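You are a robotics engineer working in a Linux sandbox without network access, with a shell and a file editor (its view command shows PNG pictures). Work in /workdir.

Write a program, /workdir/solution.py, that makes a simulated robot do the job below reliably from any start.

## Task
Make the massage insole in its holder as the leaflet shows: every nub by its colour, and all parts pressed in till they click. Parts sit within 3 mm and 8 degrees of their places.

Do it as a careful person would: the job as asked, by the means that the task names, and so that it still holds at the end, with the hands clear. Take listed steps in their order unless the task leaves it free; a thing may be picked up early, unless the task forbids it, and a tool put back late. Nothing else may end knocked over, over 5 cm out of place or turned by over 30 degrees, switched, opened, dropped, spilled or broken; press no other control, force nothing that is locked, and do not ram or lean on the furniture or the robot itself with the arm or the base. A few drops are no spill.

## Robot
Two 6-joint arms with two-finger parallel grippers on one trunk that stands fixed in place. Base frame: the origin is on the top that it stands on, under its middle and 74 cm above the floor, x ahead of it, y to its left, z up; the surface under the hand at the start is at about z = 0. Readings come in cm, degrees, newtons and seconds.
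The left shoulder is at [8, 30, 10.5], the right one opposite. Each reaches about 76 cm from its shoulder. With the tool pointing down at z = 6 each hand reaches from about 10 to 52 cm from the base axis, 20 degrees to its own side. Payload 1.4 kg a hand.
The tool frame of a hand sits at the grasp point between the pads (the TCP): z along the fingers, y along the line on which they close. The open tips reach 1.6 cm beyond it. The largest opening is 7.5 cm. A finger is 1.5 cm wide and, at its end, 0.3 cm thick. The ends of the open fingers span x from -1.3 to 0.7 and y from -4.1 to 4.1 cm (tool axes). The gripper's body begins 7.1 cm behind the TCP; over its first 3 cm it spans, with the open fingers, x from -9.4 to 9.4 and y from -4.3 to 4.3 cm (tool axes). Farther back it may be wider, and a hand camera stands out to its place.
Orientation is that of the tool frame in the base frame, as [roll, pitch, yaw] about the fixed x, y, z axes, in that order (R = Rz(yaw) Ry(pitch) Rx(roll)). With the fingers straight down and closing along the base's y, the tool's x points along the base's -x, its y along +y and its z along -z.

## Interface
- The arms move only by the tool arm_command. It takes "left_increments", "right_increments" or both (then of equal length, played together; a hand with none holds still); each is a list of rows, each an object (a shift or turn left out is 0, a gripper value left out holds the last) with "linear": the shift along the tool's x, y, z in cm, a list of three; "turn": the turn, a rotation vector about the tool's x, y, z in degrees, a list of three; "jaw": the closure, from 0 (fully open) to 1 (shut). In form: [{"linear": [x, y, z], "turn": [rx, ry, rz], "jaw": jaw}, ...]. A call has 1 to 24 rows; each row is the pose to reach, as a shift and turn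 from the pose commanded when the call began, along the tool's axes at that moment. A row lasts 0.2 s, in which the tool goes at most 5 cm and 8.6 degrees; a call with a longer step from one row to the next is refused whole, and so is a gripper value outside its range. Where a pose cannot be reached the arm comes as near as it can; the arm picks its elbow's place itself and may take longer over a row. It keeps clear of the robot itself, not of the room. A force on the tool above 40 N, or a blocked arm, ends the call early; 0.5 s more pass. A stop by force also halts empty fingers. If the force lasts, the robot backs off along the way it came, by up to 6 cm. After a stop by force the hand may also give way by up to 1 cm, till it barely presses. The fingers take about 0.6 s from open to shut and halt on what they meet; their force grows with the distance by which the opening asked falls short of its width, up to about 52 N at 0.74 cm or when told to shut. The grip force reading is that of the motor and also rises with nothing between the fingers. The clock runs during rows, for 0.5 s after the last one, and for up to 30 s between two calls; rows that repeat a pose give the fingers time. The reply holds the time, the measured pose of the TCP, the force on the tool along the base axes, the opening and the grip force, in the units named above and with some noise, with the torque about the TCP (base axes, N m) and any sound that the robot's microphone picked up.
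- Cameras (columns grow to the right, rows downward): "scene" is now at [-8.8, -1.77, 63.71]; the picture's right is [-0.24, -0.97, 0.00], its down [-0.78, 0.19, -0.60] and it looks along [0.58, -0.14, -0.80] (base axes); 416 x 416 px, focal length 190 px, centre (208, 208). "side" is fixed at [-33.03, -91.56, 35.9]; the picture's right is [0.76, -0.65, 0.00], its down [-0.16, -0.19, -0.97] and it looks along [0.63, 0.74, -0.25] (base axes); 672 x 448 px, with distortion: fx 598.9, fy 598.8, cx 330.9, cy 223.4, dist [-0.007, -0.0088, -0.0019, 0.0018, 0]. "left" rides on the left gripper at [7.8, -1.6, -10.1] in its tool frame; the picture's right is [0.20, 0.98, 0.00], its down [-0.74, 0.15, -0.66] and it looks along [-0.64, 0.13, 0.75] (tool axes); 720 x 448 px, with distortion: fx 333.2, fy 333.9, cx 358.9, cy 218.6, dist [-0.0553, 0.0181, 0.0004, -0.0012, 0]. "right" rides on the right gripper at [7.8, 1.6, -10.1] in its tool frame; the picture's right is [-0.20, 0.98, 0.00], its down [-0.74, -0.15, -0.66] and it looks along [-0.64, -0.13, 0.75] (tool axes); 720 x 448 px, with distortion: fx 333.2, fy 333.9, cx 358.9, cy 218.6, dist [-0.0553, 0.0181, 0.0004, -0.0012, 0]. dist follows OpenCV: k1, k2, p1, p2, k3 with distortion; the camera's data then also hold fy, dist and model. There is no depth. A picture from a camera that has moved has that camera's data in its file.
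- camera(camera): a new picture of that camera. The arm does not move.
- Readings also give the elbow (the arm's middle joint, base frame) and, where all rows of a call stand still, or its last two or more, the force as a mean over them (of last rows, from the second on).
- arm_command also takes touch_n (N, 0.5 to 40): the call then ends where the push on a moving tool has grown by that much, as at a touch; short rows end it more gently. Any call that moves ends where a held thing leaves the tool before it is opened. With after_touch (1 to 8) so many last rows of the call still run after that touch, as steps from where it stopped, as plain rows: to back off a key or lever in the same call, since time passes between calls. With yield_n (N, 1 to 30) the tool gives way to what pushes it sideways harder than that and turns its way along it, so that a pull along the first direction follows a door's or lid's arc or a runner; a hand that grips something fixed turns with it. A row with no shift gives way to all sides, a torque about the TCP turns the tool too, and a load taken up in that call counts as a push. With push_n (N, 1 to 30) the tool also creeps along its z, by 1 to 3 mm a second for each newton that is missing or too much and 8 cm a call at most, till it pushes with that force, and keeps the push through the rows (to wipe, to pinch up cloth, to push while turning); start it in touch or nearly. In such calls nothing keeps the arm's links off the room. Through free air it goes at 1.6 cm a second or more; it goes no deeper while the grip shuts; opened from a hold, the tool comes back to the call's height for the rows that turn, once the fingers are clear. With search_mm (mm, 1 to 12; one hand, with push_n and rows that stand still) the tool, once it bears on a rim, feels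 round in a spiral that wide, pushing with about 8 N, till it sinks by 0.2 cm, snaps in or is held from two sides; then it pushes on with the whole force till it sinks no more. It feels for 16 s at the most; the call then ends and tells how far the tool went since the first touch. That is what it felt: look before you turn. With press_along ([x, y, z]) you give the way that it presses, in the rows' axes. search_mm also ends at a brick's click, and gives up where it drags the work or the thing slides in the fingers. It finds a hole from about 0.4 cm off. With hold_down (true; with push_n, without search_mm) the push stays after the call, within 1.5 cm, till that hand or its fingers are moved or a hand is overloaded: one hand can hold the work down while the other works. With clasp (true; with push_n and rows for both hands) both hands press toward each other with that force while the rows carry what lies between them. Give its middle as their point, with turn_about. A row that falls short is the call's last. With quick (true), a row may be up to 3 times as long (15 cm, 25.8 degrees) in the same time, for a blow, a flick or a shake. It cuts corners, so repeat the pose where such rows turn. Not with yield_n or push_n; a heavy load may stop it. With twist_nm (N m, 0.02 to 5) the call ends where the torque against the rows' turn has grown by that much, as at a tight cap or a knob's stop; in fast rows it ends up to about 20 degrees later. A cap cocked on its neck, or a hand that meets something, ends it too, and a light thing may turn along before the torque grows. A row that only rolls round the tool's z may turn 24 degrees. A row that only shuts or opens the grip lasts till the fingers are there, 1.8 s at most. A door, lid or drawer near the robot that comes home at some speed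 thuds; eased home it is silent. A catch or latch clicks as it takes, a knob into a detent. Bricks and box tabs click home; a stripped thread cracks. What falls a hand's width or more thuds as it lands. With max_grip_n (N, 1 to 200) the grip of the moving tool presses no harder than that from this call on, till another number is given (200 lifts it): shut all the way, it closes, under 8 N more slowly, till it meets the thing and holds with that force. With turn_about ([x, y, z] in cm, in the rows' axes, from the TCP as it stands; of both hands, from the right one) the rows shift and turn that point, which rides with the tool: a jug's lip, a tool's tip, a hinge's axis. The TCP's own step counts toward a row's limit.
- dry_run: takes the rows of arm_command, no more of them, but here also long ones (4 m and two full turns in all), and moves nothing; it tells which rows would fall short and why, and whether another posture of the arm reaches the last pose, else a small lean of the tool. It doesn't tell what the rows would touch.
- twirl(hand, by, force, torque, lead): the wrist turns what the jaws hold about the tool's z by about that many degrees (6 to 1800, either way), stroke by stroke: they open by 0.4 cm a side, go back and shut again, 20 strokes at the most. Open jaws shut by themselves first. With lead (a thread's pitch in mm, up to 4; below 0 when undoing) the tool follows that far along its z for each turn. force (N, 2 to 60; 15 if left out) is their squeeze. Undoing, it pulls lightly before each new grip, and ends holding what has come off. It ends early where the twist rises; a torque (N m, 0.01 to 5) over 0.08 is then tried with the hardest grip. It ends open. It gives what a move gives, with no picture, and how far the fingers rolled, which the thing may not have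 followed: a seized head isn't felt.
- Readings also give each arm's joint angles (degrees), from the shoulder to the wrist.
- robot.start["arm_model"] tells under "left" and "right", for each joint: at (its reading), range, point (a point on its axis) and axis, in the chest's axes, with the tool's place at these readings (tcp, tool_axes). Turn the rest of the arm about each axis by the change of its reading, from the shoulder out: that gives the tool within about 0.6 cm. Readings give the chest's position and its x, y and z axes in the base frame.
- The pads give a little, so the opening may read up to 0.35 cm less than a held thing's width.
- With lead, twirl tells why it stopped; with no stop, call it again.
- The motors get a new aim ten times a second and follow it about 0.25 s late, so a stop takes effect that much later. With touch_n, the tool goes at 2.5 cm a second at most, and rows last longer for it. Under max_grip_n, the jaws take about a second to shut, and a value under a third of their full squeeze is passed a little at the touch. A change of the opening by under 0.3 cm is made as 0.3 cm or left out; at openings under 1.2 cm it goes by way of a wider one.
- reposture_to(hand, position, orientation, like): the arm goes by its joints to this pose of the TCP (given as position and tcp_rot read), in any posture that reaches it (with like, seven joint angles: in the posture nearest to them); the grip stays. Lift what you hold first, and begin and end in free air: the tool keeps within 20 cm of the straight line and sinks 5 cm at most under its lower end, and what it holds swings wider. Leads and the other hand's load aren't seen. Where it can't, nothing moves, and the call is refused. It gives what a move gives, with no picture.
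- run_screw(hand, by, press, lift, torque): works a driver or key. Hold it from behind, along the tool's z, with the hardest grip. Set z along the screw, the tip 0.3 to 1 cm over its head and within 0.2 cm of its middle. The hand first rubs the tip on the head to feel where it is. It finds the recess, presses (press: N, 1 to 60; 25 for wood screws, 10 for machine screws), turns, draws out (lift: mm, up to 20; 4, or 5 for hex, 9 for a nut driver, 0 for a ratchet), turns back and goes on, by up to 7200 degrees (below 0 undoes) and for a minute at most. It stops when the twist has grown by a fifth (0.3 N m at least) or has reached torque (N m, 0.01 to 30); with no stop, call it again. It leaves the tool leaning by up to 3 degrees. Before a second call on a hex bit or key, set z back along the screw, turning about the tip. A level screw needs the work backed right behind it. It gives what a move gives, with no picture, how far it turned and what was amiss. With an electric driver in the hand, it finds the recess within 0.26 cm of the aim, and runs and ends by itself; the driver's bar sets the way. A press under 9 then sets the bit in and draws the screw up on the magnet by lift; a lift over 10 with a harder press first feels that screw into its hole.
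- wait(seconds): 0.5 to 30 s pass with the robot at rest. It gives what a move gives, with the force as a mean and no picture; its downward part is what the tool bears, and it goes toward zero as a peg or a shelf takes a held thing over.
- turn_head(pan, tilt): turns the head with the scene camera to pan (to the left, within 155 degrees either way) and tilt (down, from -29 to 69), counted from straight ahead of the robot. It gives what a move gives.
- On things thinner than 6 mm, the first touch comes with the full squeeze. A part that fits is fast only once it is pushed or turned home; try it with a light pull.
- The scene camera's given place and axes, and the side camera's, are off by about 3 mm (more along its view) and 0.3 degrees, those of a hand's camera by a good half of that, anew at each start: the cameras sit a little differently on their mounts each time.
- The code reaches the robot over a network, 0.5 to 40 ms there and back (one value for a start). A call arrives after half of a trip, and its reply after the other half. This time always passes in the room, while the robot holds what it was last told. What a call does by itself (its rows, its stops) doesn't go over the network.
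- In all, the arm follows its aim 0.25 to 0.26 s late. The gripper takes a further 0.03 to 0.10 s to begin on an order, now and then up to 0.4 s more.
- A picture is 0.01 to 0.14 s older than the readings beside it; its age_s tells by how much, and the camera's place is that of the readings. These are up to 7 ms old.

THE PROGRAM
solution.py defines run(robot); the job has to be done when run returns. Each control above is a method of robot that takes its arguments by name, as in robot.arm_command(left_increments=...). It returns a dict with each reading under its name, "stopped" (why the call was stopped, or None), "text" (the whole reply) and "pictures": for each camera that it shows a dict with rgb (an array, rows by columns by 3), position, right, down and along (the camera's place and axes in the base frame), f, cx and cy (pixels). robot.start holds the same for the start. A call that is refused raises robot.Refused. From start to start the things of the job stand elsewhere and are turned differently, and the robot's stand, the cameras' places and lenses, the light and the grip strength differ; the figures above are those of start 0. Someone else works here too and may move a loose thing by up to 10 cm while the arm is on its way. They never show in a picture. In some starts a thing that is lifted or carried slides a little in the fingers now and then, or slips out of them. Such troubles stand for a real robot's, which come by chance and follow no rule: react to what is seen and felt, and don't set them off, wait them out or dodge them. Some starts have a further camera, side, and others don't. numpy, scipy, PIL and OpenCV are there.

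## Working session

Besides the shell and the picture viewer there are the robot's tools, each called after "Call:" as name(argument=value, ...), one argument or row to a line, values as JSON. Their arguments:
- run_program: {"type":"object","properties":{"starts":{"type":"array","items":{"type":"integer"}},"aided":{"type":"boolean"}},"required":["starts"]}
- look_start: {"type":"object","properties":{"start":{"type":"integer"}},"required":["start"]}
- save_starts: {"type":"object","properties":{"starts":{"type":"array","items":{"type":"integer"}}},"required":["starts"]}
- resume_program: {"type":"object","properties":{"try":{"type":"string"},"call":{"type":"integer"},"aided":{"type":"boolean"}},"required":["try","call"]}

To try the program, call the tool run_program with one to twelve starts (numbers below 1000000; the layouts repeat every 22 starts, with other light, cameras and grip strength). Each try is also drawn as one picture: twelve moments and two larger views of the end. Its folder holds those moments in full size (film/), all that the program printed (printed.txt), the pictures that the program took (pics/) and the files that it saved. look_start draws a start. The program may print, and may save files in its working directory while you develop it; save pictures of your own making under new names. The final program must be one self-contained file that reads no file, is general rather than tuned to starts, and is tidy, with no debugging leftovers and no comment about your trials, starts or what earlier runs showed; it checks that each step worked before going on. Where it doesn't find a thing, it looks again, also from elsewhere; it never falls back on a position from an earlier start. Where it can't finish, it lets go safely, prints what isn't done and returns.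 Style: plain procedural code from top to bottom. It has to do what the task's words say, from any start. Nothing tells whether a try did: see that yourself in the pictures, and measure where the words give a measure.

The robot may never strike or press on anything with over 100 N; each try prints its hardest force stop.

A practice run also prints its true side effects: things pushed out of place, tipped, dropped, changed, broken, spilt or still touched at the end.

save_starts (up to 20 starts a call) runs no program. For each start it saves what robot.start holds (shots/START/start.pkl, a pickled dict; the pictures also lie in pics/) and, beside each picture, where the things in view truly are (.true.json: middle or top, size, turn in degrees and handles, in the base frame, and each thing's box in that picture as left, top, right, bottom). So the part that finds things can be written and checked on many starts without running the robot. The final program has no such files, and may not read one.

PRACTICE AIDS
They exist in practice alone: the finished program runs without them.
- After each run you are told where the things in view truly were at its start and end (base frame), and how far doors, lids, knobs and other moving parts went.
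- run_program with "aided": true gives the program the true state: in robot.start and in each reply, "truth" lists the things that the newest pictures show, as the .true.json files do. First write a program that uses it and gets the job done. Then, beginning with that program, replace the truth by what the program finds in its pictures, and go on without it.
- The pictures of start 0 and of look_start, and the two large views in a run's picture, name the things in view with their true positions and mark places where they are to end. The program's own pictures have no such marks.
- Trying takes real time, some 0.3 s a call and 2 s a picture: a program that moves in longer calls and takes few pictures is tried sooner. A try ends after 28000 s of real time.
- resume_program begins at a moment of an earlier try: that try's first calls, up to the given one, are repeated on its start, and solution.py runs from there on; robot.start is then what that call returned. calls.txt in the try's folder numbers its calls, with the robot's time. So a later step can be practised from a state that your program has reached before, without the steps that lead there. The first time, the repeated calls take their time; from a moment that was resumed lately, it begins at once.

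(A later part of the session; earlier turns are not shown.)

View /workdir/tmp/b.png

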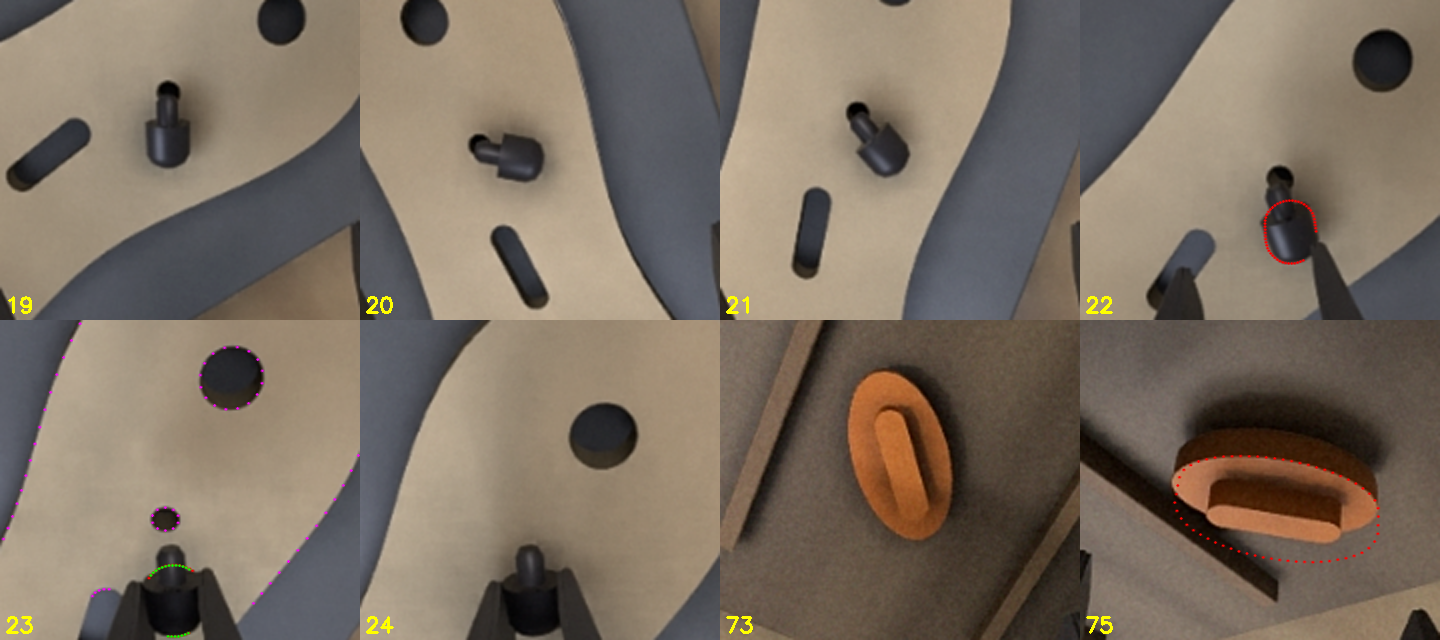

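View /workdir/tmp/a.png

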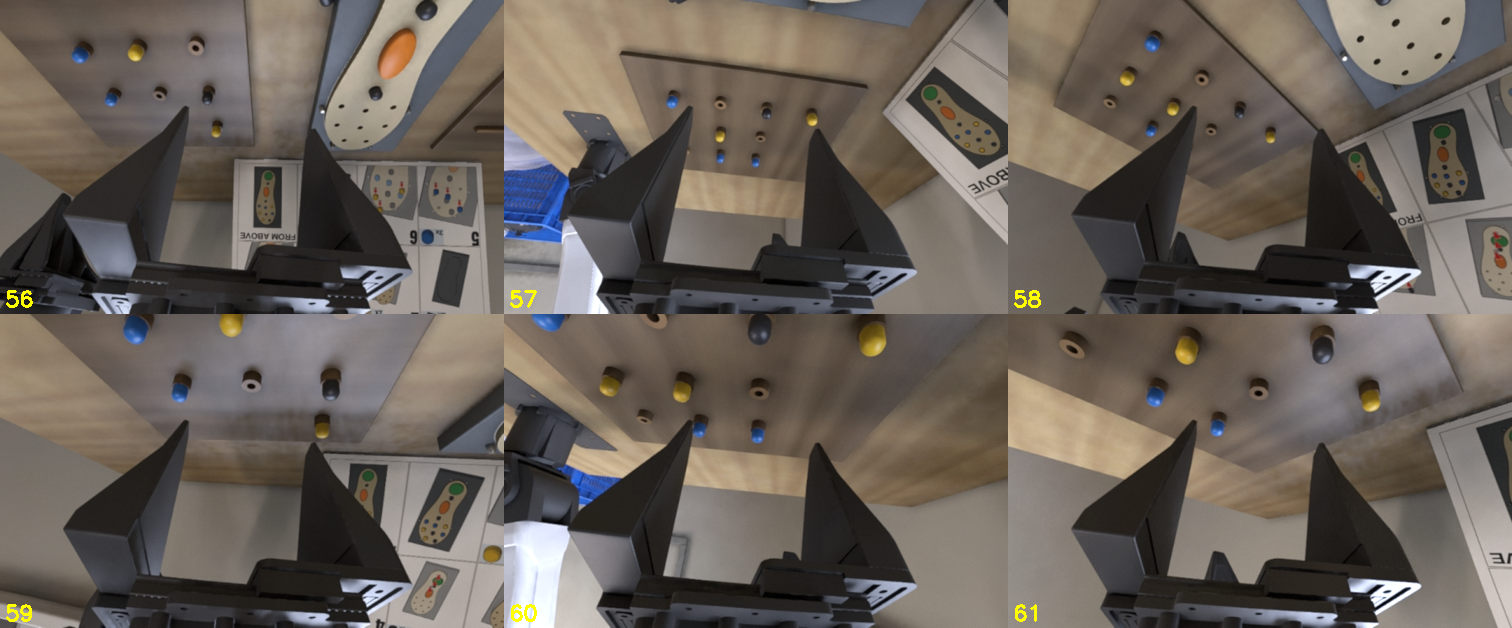

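```bash
cd /workdir/dev; cat build.sh; cat p0_head.py p1_geom.py p2_vision.py
```

```text
#!/bin/bash
# build.sh [extra files...]: the parts, then the extra files
cd /workdir/dev; cat p[0-9]_*.py "$@" > ../solution.py; python3 -m py_compile ../solution.py && wc -l ../solution.py
"""Assemble the massage insole in its holder, in the order of the leaflet.

Lengths are in cm and angles in degrees. A pose is a 4 x 4 matrix in the base frame.
"""
import re
from contextlib import suppress
from copy import copy
from itertools import product
from types import SimpleNamespace

import cv2
import numpy as np
from scipy.interpolate import CubicSpline
from scipy.ndimage import gaussian_filter1d
from scipy.spatial.transform import Rotation

# The footbed, in its own frame: x toward the toes, z = 0 on its upper face.
OUTLINE = [(12.65, 0.53), (12.15, 2.09), (10.99, 3.26), (9.25, 4.07), (7.41, 4.56), (5.45, 4.59), (3.25, 4.21),
           (0.98, 3.74), (-1.05, 3.46), (-2.94, 3.47), (-5.05, 3.8), (-7.33, 4.2), (-9.6, 4.18), (-11.53, 3.23),
           (-12.64, 1.35), (-12.13, -0.54), (-10.6, -1.8), (-8.5, -2.31), (-6.11, -2.5), (-4.02, -2.82),
           (-2.01, -3.32), (0.49, -3.99), (2.61, -4.43), (4.2, -4.61), (5.96, -4.59), (8.37, -4.08),
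           (10.7, -2.87), (12.28, -1.23)]
HEEL_HOLE, ARCH_SLOT = (-9.88, 1.02), (-2.46, 0.13)
NUB_HOLES = [(-6.38, 0.78), (1.84, -0.19), (7.86, 0.11), (10.68, 1.77), (4.85, -0.16), (7.57, 3.11), (4.14, -3.11),
             (4.36, 2.81), (7.35, -2.92), (10.46, -1.25)]
FOOTBED_THICKNESS = 0.8
HOLDER_RIM = [(-14.2, -5.6, 0), (13.95, -5.6, 0), (13.95, 7.2, 0), (-14.2, 7.2, 0)]
WAIST, WAIST_YAW = (-4.6, 0.5), -10.4
LEDGES = [(-3.0, 5.4, -0.2), (-6.5, -4.25, -0.2)]  # where a nub can lie on the holder, beside the footbed

# The nub board, and profiles of (radius, height) with 0 where a part rests.
SOCKETS = [(x, y) for y in (-6, 0, 6) for x in (-6, 0, 6)] + [(12, 6)]
BOARD_RIM = [(-11.4, -13.77, -0.8), (17.22, -13.77, -0.8), (17.22, 10.87, -0.8), (-11.4, 10.87, -0.8)]
SOCKET = [(0.75, -0.9), (0.75, 0.0)]
NUB = [(0.607, 0.0), (0.607, 0.6), (0.59, 0.83), (0.54, 0.97), (0.45, 1.08), (0.32, 1.15), (0.14, 1.2)]
HEEL = [(1.99, 0.0), (1.99, 0.45), (1.97, 0.64), (1.92, 0.75), (1.84, 0.82), (1.72, 0.87), (1.56, 0.9)]
ARCH = [(1.27, 0.0), (1.27, 0.66), (1.21, 0.83), (1.07, 0.97), (0.84, 1.07), (0.53, 1.15), (0.0, 1.21)]
NUB_STEM, HEEL_STEM, ARCH_STEM = [(0.27, 0), (0.27, -0.55), (0.17, -0.7)], [(0.58, 0), (0.58, -0.7)], [(0.38, 0), (0.38, -0.7)]
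ARCH_STRETCH, STEM, MIDDLE = 1.82, 0.7, 0.55

# Colours as log(red / blue), log(green / blue), and the mix of red, green and blue in which each shade stands out.
COLOURS = {'black': (0.0, 0.0), 'blue': (-1.0, -0.45), 'yellow': (1.3, 1.1)}
SHADES = {'bright': (0.33, 0.33, 0.33), 'black': (-0.33, -0.33, -0.33), 'blue': (-0.7, 0.0, 0.7),
          'yellow': (0.3, 0.5, -0.8), 'orange': (0.9, -0.9, 0.0), 'green': (-0.9, 0.9, 0.0)}

# Heights above the table.
HOLDER_TOP, RAIL_TOP, SOCKET_TOP, BOARD_TOP = 2.0, 1.7, 1.8, 1.0

# How far ahead the work may lie.
TABLE_DEPTH = 54

# The arms.
SIDES = {'left': 1, 'right': -1}
UPPER_ARM, FOREARM, WRIST, ELBOW_STRAIGHT = 26.4, 25.22, 7.48, 13.76
TCP_FROM_WRIST = np.array([4.4, 0.0, 16.5])
JOINT_LOW = np.array([-140, -85, 15, -87, 5, -115])
JOINT_HIGH = np.array([140, 115, 170, 87, 175, 115])

RAKE = 48

LAG = np.array([0.28, 0.45, 0.62, 0.48, 0.45, 0.38])
STIFFNESS = np.array([1.4, 1.4, 1.4, 0.175, 0.175, 0.175])

# The left hand's camera (its right, down and along as columns) and the open fingers' outline, in the tool frame.
CAMERA_PLACE = (7.77, -1.62, -10.1)
CAMERA_AXES = [[0.203, -0.7383, -0.6432], [0.9792, 0.1531, 0.1333], [0.0, -0.6569, 0.754]]
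FINGER = [(0.31, 6.41, -4.55), (0.78, 4.42, -1.4), (0.73, 3.96, 1.39), (0.53, 3.76, 1.55), (-0.55, 3.7, 1.38),
          (-4.42, 3.83, -3.44)]
FINGER_ROOT = [(1.4, 6.0, -6.8), (1.6, 3.75, -6.0), (-4.6, 3.75, -6.0)]
FINGER_CORNER = (0.62, 0.0, 1.58)

# ---------------------------------------------------------------- poses and kinematics

def pose(place=(0, 0, 0), turn=(0, 0, 0)):
    result = np.eye(4)
    result[:3, :3] = cv2.Rodrigues(np.radians(np.asarray(turn, float)))[0]
    result[:3, 3] = place
    return result


def flat(x, y, z, yaw):
    return pose((x, y, z), (0, 0, yaw))


def apply(frame, points):
    return np.asarray(points, float) @ frame[:3, :3].T + frame[:3, 3]


def nudged(frame, change):
    """The frame shifted by change[:3] and turned about its own origin by change[3:], in base axes."""
    result = pose(frame[:3, 3] + change[:3], change[3:])
    result[:3, :3] = result[:3, :3] @ frame[:3, :3]
    return result


def raised(frame, height):
    return pose((0, 0, height)) @ frame


def difference(goal, start):
    """The change that nudges start onto goal."""
    turn = Rotation.from_matrix(goal[:3, :3] @ start[:3, :3].T).as_rotvec(degrees=True)
    return np.r_[goal[:3, 3] - start[:3, 3], turn]


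def yaw_of(frame):
    return np.degrees(np.arctan2(frame[1, 0], frame[0, 0]))


def heading_of(frame):
    """Which way the stem of a part points that lies on its side."""
    return np.degrees(np.arctan2(-frame[1, 2], -frame[0, 2]))


def slant_of(frame):
    return np.degrees(np.arccos(np.clip(frame[2, 2], -1, 1)))


def levelled(frame):
    return flat(*frame[:3, 3], yaw_of(frame))


def hand_pose(point, yaw, tilt, tool_point=(0, 0, 0)):
    """Fingers down, then tilted forward; the given point of the tool lies at point."""
    return flat(*point, yaw) @ pose(turn=(0, 180 - tilt, 0)) @ pose(-np.asarray(tool_point, float))


def forward(side, joints):
    links = [((6, 30 * side, 10.5), (0, 0, -side), 0), ((2, 0, 0), (0, 1, 0), 0),
             ((0, 0, UPPER_ARM), (0, 1, 0), -ELBOW_STRAIGHT), ((0, 0, FOREARM), (0, 1, 0), ELBOW_STRAIGHT),
             ((0, 0, WRIST), (-side, 0, 0), -90), ((0, 0, 0), (0, 0, -side), 0)]
    frame = np.eye(4)
    for (place, axis, zero), angle in zip(links, joints):
        frame = frame @ pose(place, np.multiply(axis, angle + zero))
    return frame @ pose(TCP_FROM_WRIST)


def inverse(side, tool):
    """Joint angles for a tool pose, elbow up. Out of reach, the elbow comes out straight."""
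    wrist = apply(tool, -TCP_FROM_WRIST) - (6, 30 * side, 10.5)
    swing = np.arctan2(wrist[1], wrist[0])
    outward, sideways = np.array([np.cos(swing), np.sin(swing), 0]), np.array([-np.sin(swing), np.cos(swing), 0])
    tool_x, tool_z = tool[:3, 0], tool[:3, 2]
    pitch = np.arctan2(tool_z @ outward, -tool_z[2])
    out, up = wrist @ outward - 2 - WRIST * np.sin(pitch), wrist[2] + WRIST * np.cos(pitch)
    bend = np.arccos(np.clip((out ** 2 + up ** 2 - UPPER_ARM ** 2 - FOREARM ** 2) / (2 * UPPER_ARM * FOREARM), -1, 1))
    lean = np.arctan2(out, up) - np.arctan2(FOREARM * np.sin(bend), UPPER_ARM + FOREARM * np.cos(bend))
    ahead = outward * np.cos(pitch) + (0, 0, np.sin(pitch))
    roll = np.arctan2(np.cross(ahead, tool_x) @ tool_z, -ahead @ tool_x)
    angles = [-side * swing, lean, bend, np.pi - pitch - lean - bend, side * np.arcsin(tool_z @ sideways), side * roll]
    return np.degrees(angles) + (0, 0, ELBOW_STRAIGHT, -ELBOW_STRAIGHT, 90, 0)


def jacobian(side, joints, point=(0, 0, 0)):
    """How a point of the tool shifts and turns for each degree of each joint."""
    frames = [forward(side, joints + 0.01 * unit) @ pose(point) for unit in np.vstack([np.zeros(6), np.eye(6)])]
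    return np.array([difference(frame, frames[0]) / 0.01 for frame in frames[1:]]).T

# ---------------------------------------------------------------- pictures

def make_view(picture, camera=None):
    """A picture with its lens and the pose of its camera (by default the pose given with it)."""
    if camera is None:
        camera = pose(picture['position'])
        axes = np.array([picture['right'], picture['down'], picture['along']]).T
        camera[:3, :3] = Rotation.from_matrix(axes).as_matrix()
    rgb = np.asarray(picture['rgb'], np.float32)
    return SimpleNamespace(rgb=rgb, grey=rgb.mean(2), soft=cv2.GaussianBlur(np.log(rgb + 10), (0, 0), 1.0),
                           camera=camera, clear=np.ones(rgb.shape[:2], np.uint8),
                           focal=np.array([picture['f'], picture.get('fy', picture['f'])]),
                           centre=np.array([picture['cx'], picture['cy']]),
                           dist=np.array(picture.get('dist', np.zeros(5)), float))


def project(view, points):
    local = (points - view.camera[:3, 3]) @ view.camera[:3, :3]
    depth = np.maximum(local[..., 2], 0.5 * np.hypot(local[..., 0], local[..., 1]) + 1e-6)
    x, y = local[..., 0] / depth, local[..., 1] / depth
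    k1, k2, p1, p2, k3 = view.dist
    r2 = x * x + y * y
    gain = 1 + r2 * (k1 + r2 * (k2 + r2 * k3))
    bent = [x * gain + 2 * p1 * x * y + p2 * (r2 + 2 * x * x), y * gain + p1 * (r2 + 2 * y * y) + 2 * p2 * x * y]
    return np.stack(bent, -1) * view.focal + view.centre


def on_level(view, pixel, z):
    """Where the ray through a pixel meets the level z."""
    normalised = np.reshape((np.asarray(pixel, float) - view.centre) / view.focal, (1, 1, 2))
    ray = view.camera[:3, :3] @ np.r_[cv2.undistortPoints(normalised, np.eye(3), view.dist).ravel(), 1]
    return view.camera[:3, 3] + ray * (z - view.camera[2, 3]) / min(ray[2], -0.01)


def sample(image, pixels):
    return cv2.remap(image, pixels.astype(np.float32), None, cv2.INTER_LINEAR, borderMode=cv2.BORDER_REPLICATE)


def in_sight(view, pixels, margin=3):
    height, width = view.clear.shape
    inside = np.all((pixels >= margin) & (pixels < (width - margin, height - margin)), axis=-1)
    columns, rows = np.moveaxis(np.clip(pixels, 0, (width - 1, height - 1)).astype(int), -1, 0)
    return inside & (view.clear[rows, columns] > 0)


def from_above(view, image, centre, radius, z, density):
    """The image laid out on the level z round centre (columns along x, rows along y), and where it is valid."""
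    steps = np.arange(-int(radius * density), int(radius * density) + 1) / density
    x, y = np.meshgrid(centre[0] + steps, centre[1] + steps)
    pixels = project(view, np.dstack([x, y, np.full_like(x, z)]))
    return sample(image, pixels), in_sight(view, pixels) & (x < TABLE_DEPTH)


# ---------------------------------------------------------------- shapes
# A contour is an array of rows (point, direction along it), with the thing on its left as seen by the camera.

def footbed_outline(count):
    spline = CubicSpline(np.arange(len(OUTLINE) + 1), OUTLINE + OUTLINE[:1], bc_type='periodic')
    steps = np.arange(count) * len(OUTLINE) / count
    along = spline(steps, 1)
    return np.c_[spline(steps), 0 * steps, along / np.linalg.norm(along, axis=1, keepdims=True), 0 * steps]


def straight_edges(corners, counts):
    rows = []
    for first, last, count in zip(np.array(corners), np.array(corners[1:]), counts):
        along = (last - first) / np.linalg.norm(last - first)
        rows += [np.r_[first + (last - first) * (k + 0.5) / count, along] for k in range(count)]
    return np.array(rows)


def hole_rim(centre, radius, count, half_length=0.0):
    angles = (np.arange(count) + 0.5) * 2 * np.pi / count
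    x = centre[0] + radius * np.cos(angles) + half_length * np.sign(np.cos(angles))
    return np.c_[x, centre[1] + radius * np.sin(angles), 0 * x, np.sin(angles), -np.cos(angles), 0 * x]


def footbed_contour(filled=()):
    rims = {HEEL_HOLE: hole_rim(HEEL_HOLE, 0.62, 16), ARCH_SLOT: hole_rim(ARCH_SLOT, 0.42, 20, 1.1)}
    rims.update({hole: hole_rim(hole, 0.31, 10) for hole in NUB_HOLES})
    return [footbed_outline(168)] + [rim for hole, rim in rims.items() if hole not in filled]


def turned(profile, stretch=1.0):
    """Points on a body turned from a profile of (radius, height) and stretched along x."""
    radius, height = np.transpose(profile)
    angle = np.linspace(0, 2 * np.pi, 36, endpoint=False)[:, None]
    return np.stack([stretch * radius * np.cos(angle), radius * np.sin(angle), height + 0 * angle], -1).reshape(-1, 3)


def silhouette(body, eye, count):
    """The contour of a convex body as seen from eye, which is given in the body's frame."""
    ahead = (body.mean(0) - eye) / np.linalg.norm(body.mean(0) - eye)
    right = np.cross(ahead, np.eye(3)[np.argmin(np.abs(ahead))])
    seen = (body - eye) @ np.c_[right, np.cross(ahead, right)] / ((body - eye) @ ahead)[:, None]
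    hull = cv2.convexHull(np.float32(seen * 1000), clockwise=True, returnPoints=False).ravel()
    hull = np.r_[hull, hull[0]]
    lengths = np.r_[0, np.cumsum(np.linalg.norm(np.diff(seen[hull], axis=0), axis=1))]

    def around(shares):
        return np.array([np.interp(shares % 1 * lengths[-1], lengths, column) for column in body[hull].T]).T

    shares = np.arange(count) / count
    along = around(shares + 0.01) - around(shares - 0.01)
    along -= np.outer(along @ ahead, ahead)
    return np.c_[around(shares), along / np.linalg.norm(along, axis=1, keepdims=True)]


def part_contour(part, eye):
    """The silhouettes of a part's head and stem, without what each covers of the other."""
    head, stem = silhouette(part.body, eye, 60), silhouette(part.stem, eye, 32)

    def beside(rows, other):
        outward = np.cross(other[:, :3] - eye, other[:, 3:])
        return rows[np.max((rows[:, :3] - eye) @ outward.T, axis=1) > 0]

    return [np.vstack([beside(head, stem), beside(stem, head)])]


def board_contour(eye, occupied):
    """The board's rim, the sockets' feet and the nubs in them. The board's frame lies on the sockets' tops."""
    contours = [straight_edges([BOARD_RIM[k - 1], BOARD_RIM[k]], [18]) for k in range(4)]
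    for socket in SOCKETS:
        shift = np.r_[socket, 0, 0, 0, 0]
        foot = silhouette(turned(SOCKET), eye - shift[:3], 24)
        top = silhouette(turned(NUB), eye - shift[:3], 24) if socket in occupied else hole_rim((0, 0), 0.33, 10)
        contours.append(np.vstack([foot[foot[:, 2] < -0.2], top]) + shift)
    return contours


# ---------------------------------------------------------------- finding and fitting

def edge_strength(rise, kind):
    """How much a rise in red, green and blue, going outward, looks like the edge of a thing of some shade."""
    return np.sqrt(np.mean(rise ** 2, -1)) if kind == 'any' else -rise @ SHADES[kind]


def normals(view, points, ahead):
    """The pixels of a contour, and the outward direction at each."""
    pixels = project(view, points)
    along = project(view, ahead) - pixels
    return pixels, along[:, ::-1] * (-1, 1) / (np.linalg.norm(along, axis=1, keepdims=True) + 1e-9)


def find_edges(view, points, ahead, kind, reach):
    """Across a contour, look for the edge within reach pixels: its offset and contrast at each point."""
    pixels, across = normals(view, points, ahead)
    along = across[:, ::-1] * (1, -1)
    steps = np.arange(-reach - 4, reach + 4.1, 0.5)
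    lines = pixels[:, None] + across[:, None] * steps[:, None]
    profiles = sum(sample(view.rgb, lines + k * along[:, None]) for k in (-1, 0, 1)) / 3
    profiles /= profiles.mean(2).max(1)[:, None, None] + 10
    if kind == 'line':
        response = -12 * gaussian_filter1d(profiles.mean(2), 3, order=2, axis=1)
    else:
        response = edge_strength(4 * gaussian_filter1d(profiles, 2, order=1, axis=1), kind)
    before, here, after = response[:, :-2], response[:, 1:-1], response[:, 2:]
    peaks = (here >= before) & (here > after) & (np.abs(steps[1:-1]) <= reach)
    best = np.arange(len(pixels)), np.argmax(peaks * here * np.exp(-0.5 * (steps[1:-1] / reach) ** 2), axis=1)
    between = 0.25 * (before - after)[best] / np.minimum((before - 2 * here + after)[best], -1e-6)
    return pixels, across, steps[1:-1][best[1]] + between.clip(-0.5, 0.5), (here * peaks)[best]


def slide(view, pixels, across, kind, reach):
    """Shift a contour as a whole, by up to reach pixels, to where it lies best on edges. Gives shift and score."""
    shifts = np.stack(np.meshgrid(*[np.arange(-reach, reach + 1)] * 2), -1).reshape(-1, 1, 2)
    rise = sample(view.soft, pixels + shifts + 1.5 * across) - sample(view.soft, pixels + shifts - 1.5 * across)
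    scores = np.tanh(edge_strength(rise, kind) / 0.25).mean(1)
    best = np.argmax(scores * (1 - 0.15 * np.sum(shifts[:, 0] ** 2, 1) / reach ** 2))
    return shifts[best, 0], scores[best]


def fit(view, shape, guess, spread, kind, reaches=(12, 8, 5, 3, 2, 2), slides=0):
    """Lay a shape onto the picture's edges, starting from a guessed pose that is good to spread (shifts, turns).

    shape(eye) gives a list of contours. In the first rounds (slides) each of them is matched as a whole.
    The result has the pose, its covariance, and the number and share of the visible points that lie on an edge.
    """
    change, stiffness = np.zeros(6), np.diag(1 / np.square(spread))
    result = SimpleNamespace(pose=guess, covariance=np.linalg.inv(stiffness), count=0, share=0.0)
    for turn, reach in enumerate(reaches):
        frame = nudged(guess, change)
        contours = shape(apply(np.linalg.inv(frame), view.camera[:3, 3]))
        rows = np.vstack([np.c_[contour, np.full(len(contour), index)] for index, contour in enumerate(contours)])
        rows = rows[in_sight(view, project(view, apply(frame, rows[:, :3])))]
        if len(rows) < 6:
            return result
        points, ahead = rows[:, :3], rows[:, :3] + 0.05 * rows[:, 3:6]
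        pixels, across, offsets, contrast = find_edges(view, apply(frame, points), apply(frame, ahead), kind, reach)
        for index in np.unique(rows[:, 6]) if turn < slides else []:
            part = rows[:, 6] == index
            shift, score = slide(view, pixels[part], across[part], kind, reach)
            offsets[part], contrast[part] = across[part] @ shift, score * 0.15 * part.sum() / len(contours[int(index)])
        moved = [project(view, apply(nudged(guess, change + 0.01 * unit), points)) for unit in np.eye(6)]
        slopes = np.sum((np.array(moved) - pixels) * across, axis=2).T / 0.01
        trust = np.clip((contrast - 0.02) / 0.08, 0, 1) / (0.25 * reach) ** 2
        step = np.zeros(6)
        for _ in range(6):
            weights = trust / (1 + ((offsets - slopes @ step) / (0.3 * reach + 0.1)) ** 2) ** 2
            information = (slopes.T * weights) @ slopes + stiffness
            step = np.linalg.solve(information, (slopes.T * weights) @ offsets - stiffness @ change)
        change += step
    matched = (np.abs(offsets - slopes @ step) < 1.0) & (contrast > 0.03)
    return SimpleNamespace(pose=nudged(guess, change), covariance=np.linalg.inv(information),
                           count=int(matched.sum()), share=matched.mean())


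def best_placement(maps, marks, centre, radius, z, yaws, density):
    """Slide and turn a set of marks over score maps. marks(yaw) gives rows (x, y, index of the map)."""
    size, span = maps[0].shape[0], 2 * int(radius * density) + 1
    corner, best = (size - span) // 2, (-np.inf, None)
    for yaw in yaws:
        rows = marks(yaw)
        total = np.zeros((span, span), np.float32)
        for x, y, index in rows:
            row, column = corner + int(round(y * density)), corner + int(round(x * density))
            total += maps[int(index)][row:row + span, column:column + span]
        _, score, _, place = cv2.minMaxLoc(total)
        if score / len(rows) > best[0]:
            best = score / len(rows), flat(*(centre[:2] + (np.array(place) - span // 2) / density), z, yaw)
    return best


def find_outline(view, kind, centre, radius, z, yaws):
    """Search for the footbed's outline: a bright shape, or the holder's white line. Gives a score and a pose."""
    density = 3 if radius > 15 else 5
    image, valid = from_above(view, np.log(view.grey + 10), centre, radius + 14, z, 2 * density)
    image = cv2.GaussianBlur(image, (0, 0), 1.2)
    valid = cv2.erode(valid.astype(np.uint8), np.ones((9, 9)))

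    def shifted(angle, distance):
        shift = np.float32([[1, 0, -np.cos(angle) * distance], [0, 1, -np.sin(angle) * distance]])
        return cv2.warpAffine(image, shift, image.shape[::-1], borderMode=cv2.BORDER_REPLICATE)

    maps = []
    for angle in np.arange(16) * np.pi / 8:
        outside, inside = shifted(angle, 4), shifted(angle, -4)
        score = (inside - outside) / 0.4 if kind == 'bright' else (image - np.maximum(inside, outside)) / 0.12
        score = cv2.dilate(np.clip(score, 0, 1) * valid, np.ones((3, 3)))
        maps.append(cv2.GaussianBlur(np.where(valid, score, 0.25).astype(np.float32), (0, 0), 1.0)[::2, ::2].copy())
    outline = footbed_outline(56)

    def marks(yaw):
        outward = np.degrees(np.arctan2(outline[:, 4], outline[:, 3])) - 90 + yaw
        return np.c_[apply(flat(0, 0, 0, yaw), outline[:, :3])[:, :2], np.round(outward / 22.5) % 16]

    return best_placement(maps, marks, centre, radius, z, yaws, density)


def find_board(view, centre, radius, z, yaws):
    """Search for the grid of nubs and sockets, as spots that stand out. Gives a score and a pose."""
    density = 4
    image, valid = from_above(view, np.log(view.rgb + 10), centre, radius + 15, z + 0.4, density)
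    ground = cv2.medianBlur(np.uint8(image * 45), 15) / np.float32(45)
    spots = np.linalg.norm(cv2.GaussianBlur(image - ground, (0, 0), 1.2), axis=2)
    around = cv2.dilate(spots, np.uint8(np.abs(np.hypot(*np.mgrid[-11:12, -11:12]) - 10) < 1))
    score = cv2.GaussianBlur(cv2.dilate(np.clip((spots - around) / 0.3, 0, 1), np.ones((3, 3))), (0, 0), 1.0)
    score = np.where(valid, score, 0.25).astype(np.float32)
    sockets = np.c_[SOCKETS, np.zeros(len(SOCKETS))]
    return best_placement([score], lambda yaw: apply(flat(0, 0, 0, yaw), sockets), centre, radius, z, yaws, density)


def chroma(image):
    """Colours free of brightness, from a picture of logarithms."""
    return image[..., :2] - image[..., 2:]


def colour_of(view, frame):
    """The colour of the nub that stands at a pose, or None if it is hidden."""
    spots = project(view, apply(frame, turned([(0.15, 0.7), (0.3, 0.7)])))
    seen = np.median(chroma(sample(view.soft, spots[None]))[0], axis=0)
    if in_sight(view, spots).all():
        return min(COLOURS, key=lambda colour: np.linalg.norm(seen - COLOURS[colour]))


def find_pad(view, colour, half_size, centre, radius, z, yaws):
    """Search for a patch of a pad's colour and size. Gives a score and a pose."""
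    density = 5
    image, valid = from_above(view, view.soft, centre, radius + 5, z + 0.6, density)
    tint = np.where(valid, image @ SHADES[colour], np.nan)
    score = np.nan_to_num(np.clip((tint - np.nanmedian(np.r_[tint.ravel(), 0])) / 0.3, 0, 1)).astype(np.float32)
    rings = np.vstack([turned([(size, 0)])[::2] * (*half_size, 0) + (0, 0, size > 1) for size in (0.4, 0.8, 1.4)])
    return best_placement([1.5 * score, -2 * score], lambda yaw: apply(flat(0, 0, 0, yaw), rings), centre, radius, z,
                          yaws if half_size[0] > half_size[1] + 0.1 else [np.mean(yaws)], density)


def find_spots(views, part, centre, radius, known):
    """Places round centre where the views agree on a patch of a part's colour and size, the likeliest first."""
    steps = np.arange(-radius, radius, 0.25)
    places = np.stack(np.meshgrid(centre[0] + steps, centre[1] + steps, np.arange(0.6, 4.3, 0.4)), -1)
    places = places.reshape(len(steps), -1, 3)
    ring, scores = turned([(1, 0)])[::3, :2], 1.0 * (places[..., 0] < TABLE_DEPTH)
    for view in views:
        tint, pixels = view.soft @ np.float32(SHADES[part.colour]), project(view, places)
        scale = view.focal / ((places - view.camera[:3, 3]) @ view.camera[:3, 2]).clip(1)[..., None]
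        inner, outer = (np.array([sample(tint, pixels + size * scale * point) for point in ring])
                        for size in (0.65 * part.half_size[1], 1.35 * part.half_size[0]))
        contrast = np.mean(np.tanh((np.minimum(inner, inner.mean(0)) - outer) / 0.25).clip(0), 0)
        scores *= np.where(in_sight(view, pixels), contrast, 0.25)
    spots = []
    for _ in range(5):
        for place in known + spots:
            scores[np.linalg.norm((places - place)[..., :2], axis=-1) < 0.4 + part.half_size[1]] = 0
        spots.append(places.reshape(-1, 3)[scores.argmax()])
    return spots


def evidence(views, part, frame, reach):
    """How much of a part's contour at a pose the views bear out, less what they miss."""
    total = 0
    for view in views:
        rows = part_contour(part, apply(np.linalg.inv(frame), view.camera[:3, 3]))[0]
        pixels, across = normals(view, apply(frame, rows[:, :3]), apply(frame, rows[:, :3] + 0.05 * rows[:, 3:]))
        if in_sight(view, pixels).mean() > 0.7:
            total += max(slide(view, pixels, across, part.colour, reach)[1] - 0.4, 0) * len(rows) / 60
    return total / len(views)


def fit_loose(views, part, middle, slant):
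    """The pose of a part whose head is about at middle, and whose axis is about at that slant."""
    frame = max([flat(*middle, yaw) @ pose(turn=(0, slant, 0)) @ pose((0, 0, -MIDDLE)) for yaw in range(0, 360, 15)],
                key=lambda seed: evidence(views, part, seed, 8))
    noise = np.diag(np.square([0.1, 0.1, 0.1, 1, 1, 1]))
    for reaches, turn in (((14, 8, 5, 3), 10), ((6, 4, 2, 2), 5)):
        fits = [fit(view, lambda eye: part_contour(part, eye), frame, [0.4] * 3 + [turn] * 3, part.colour, reaches)
                for view in views]
        weights = [np.linalg.inv(found.covariance + noise) * (found.share ** 2 + 0.001) for found in fits]
        change = sum(weight @ difference(found.pose, frame) for weight, found in zip(weights, fits))
        frame = nudged(frame, np.linalg.solve(sum(weights), change))
    return frame
```

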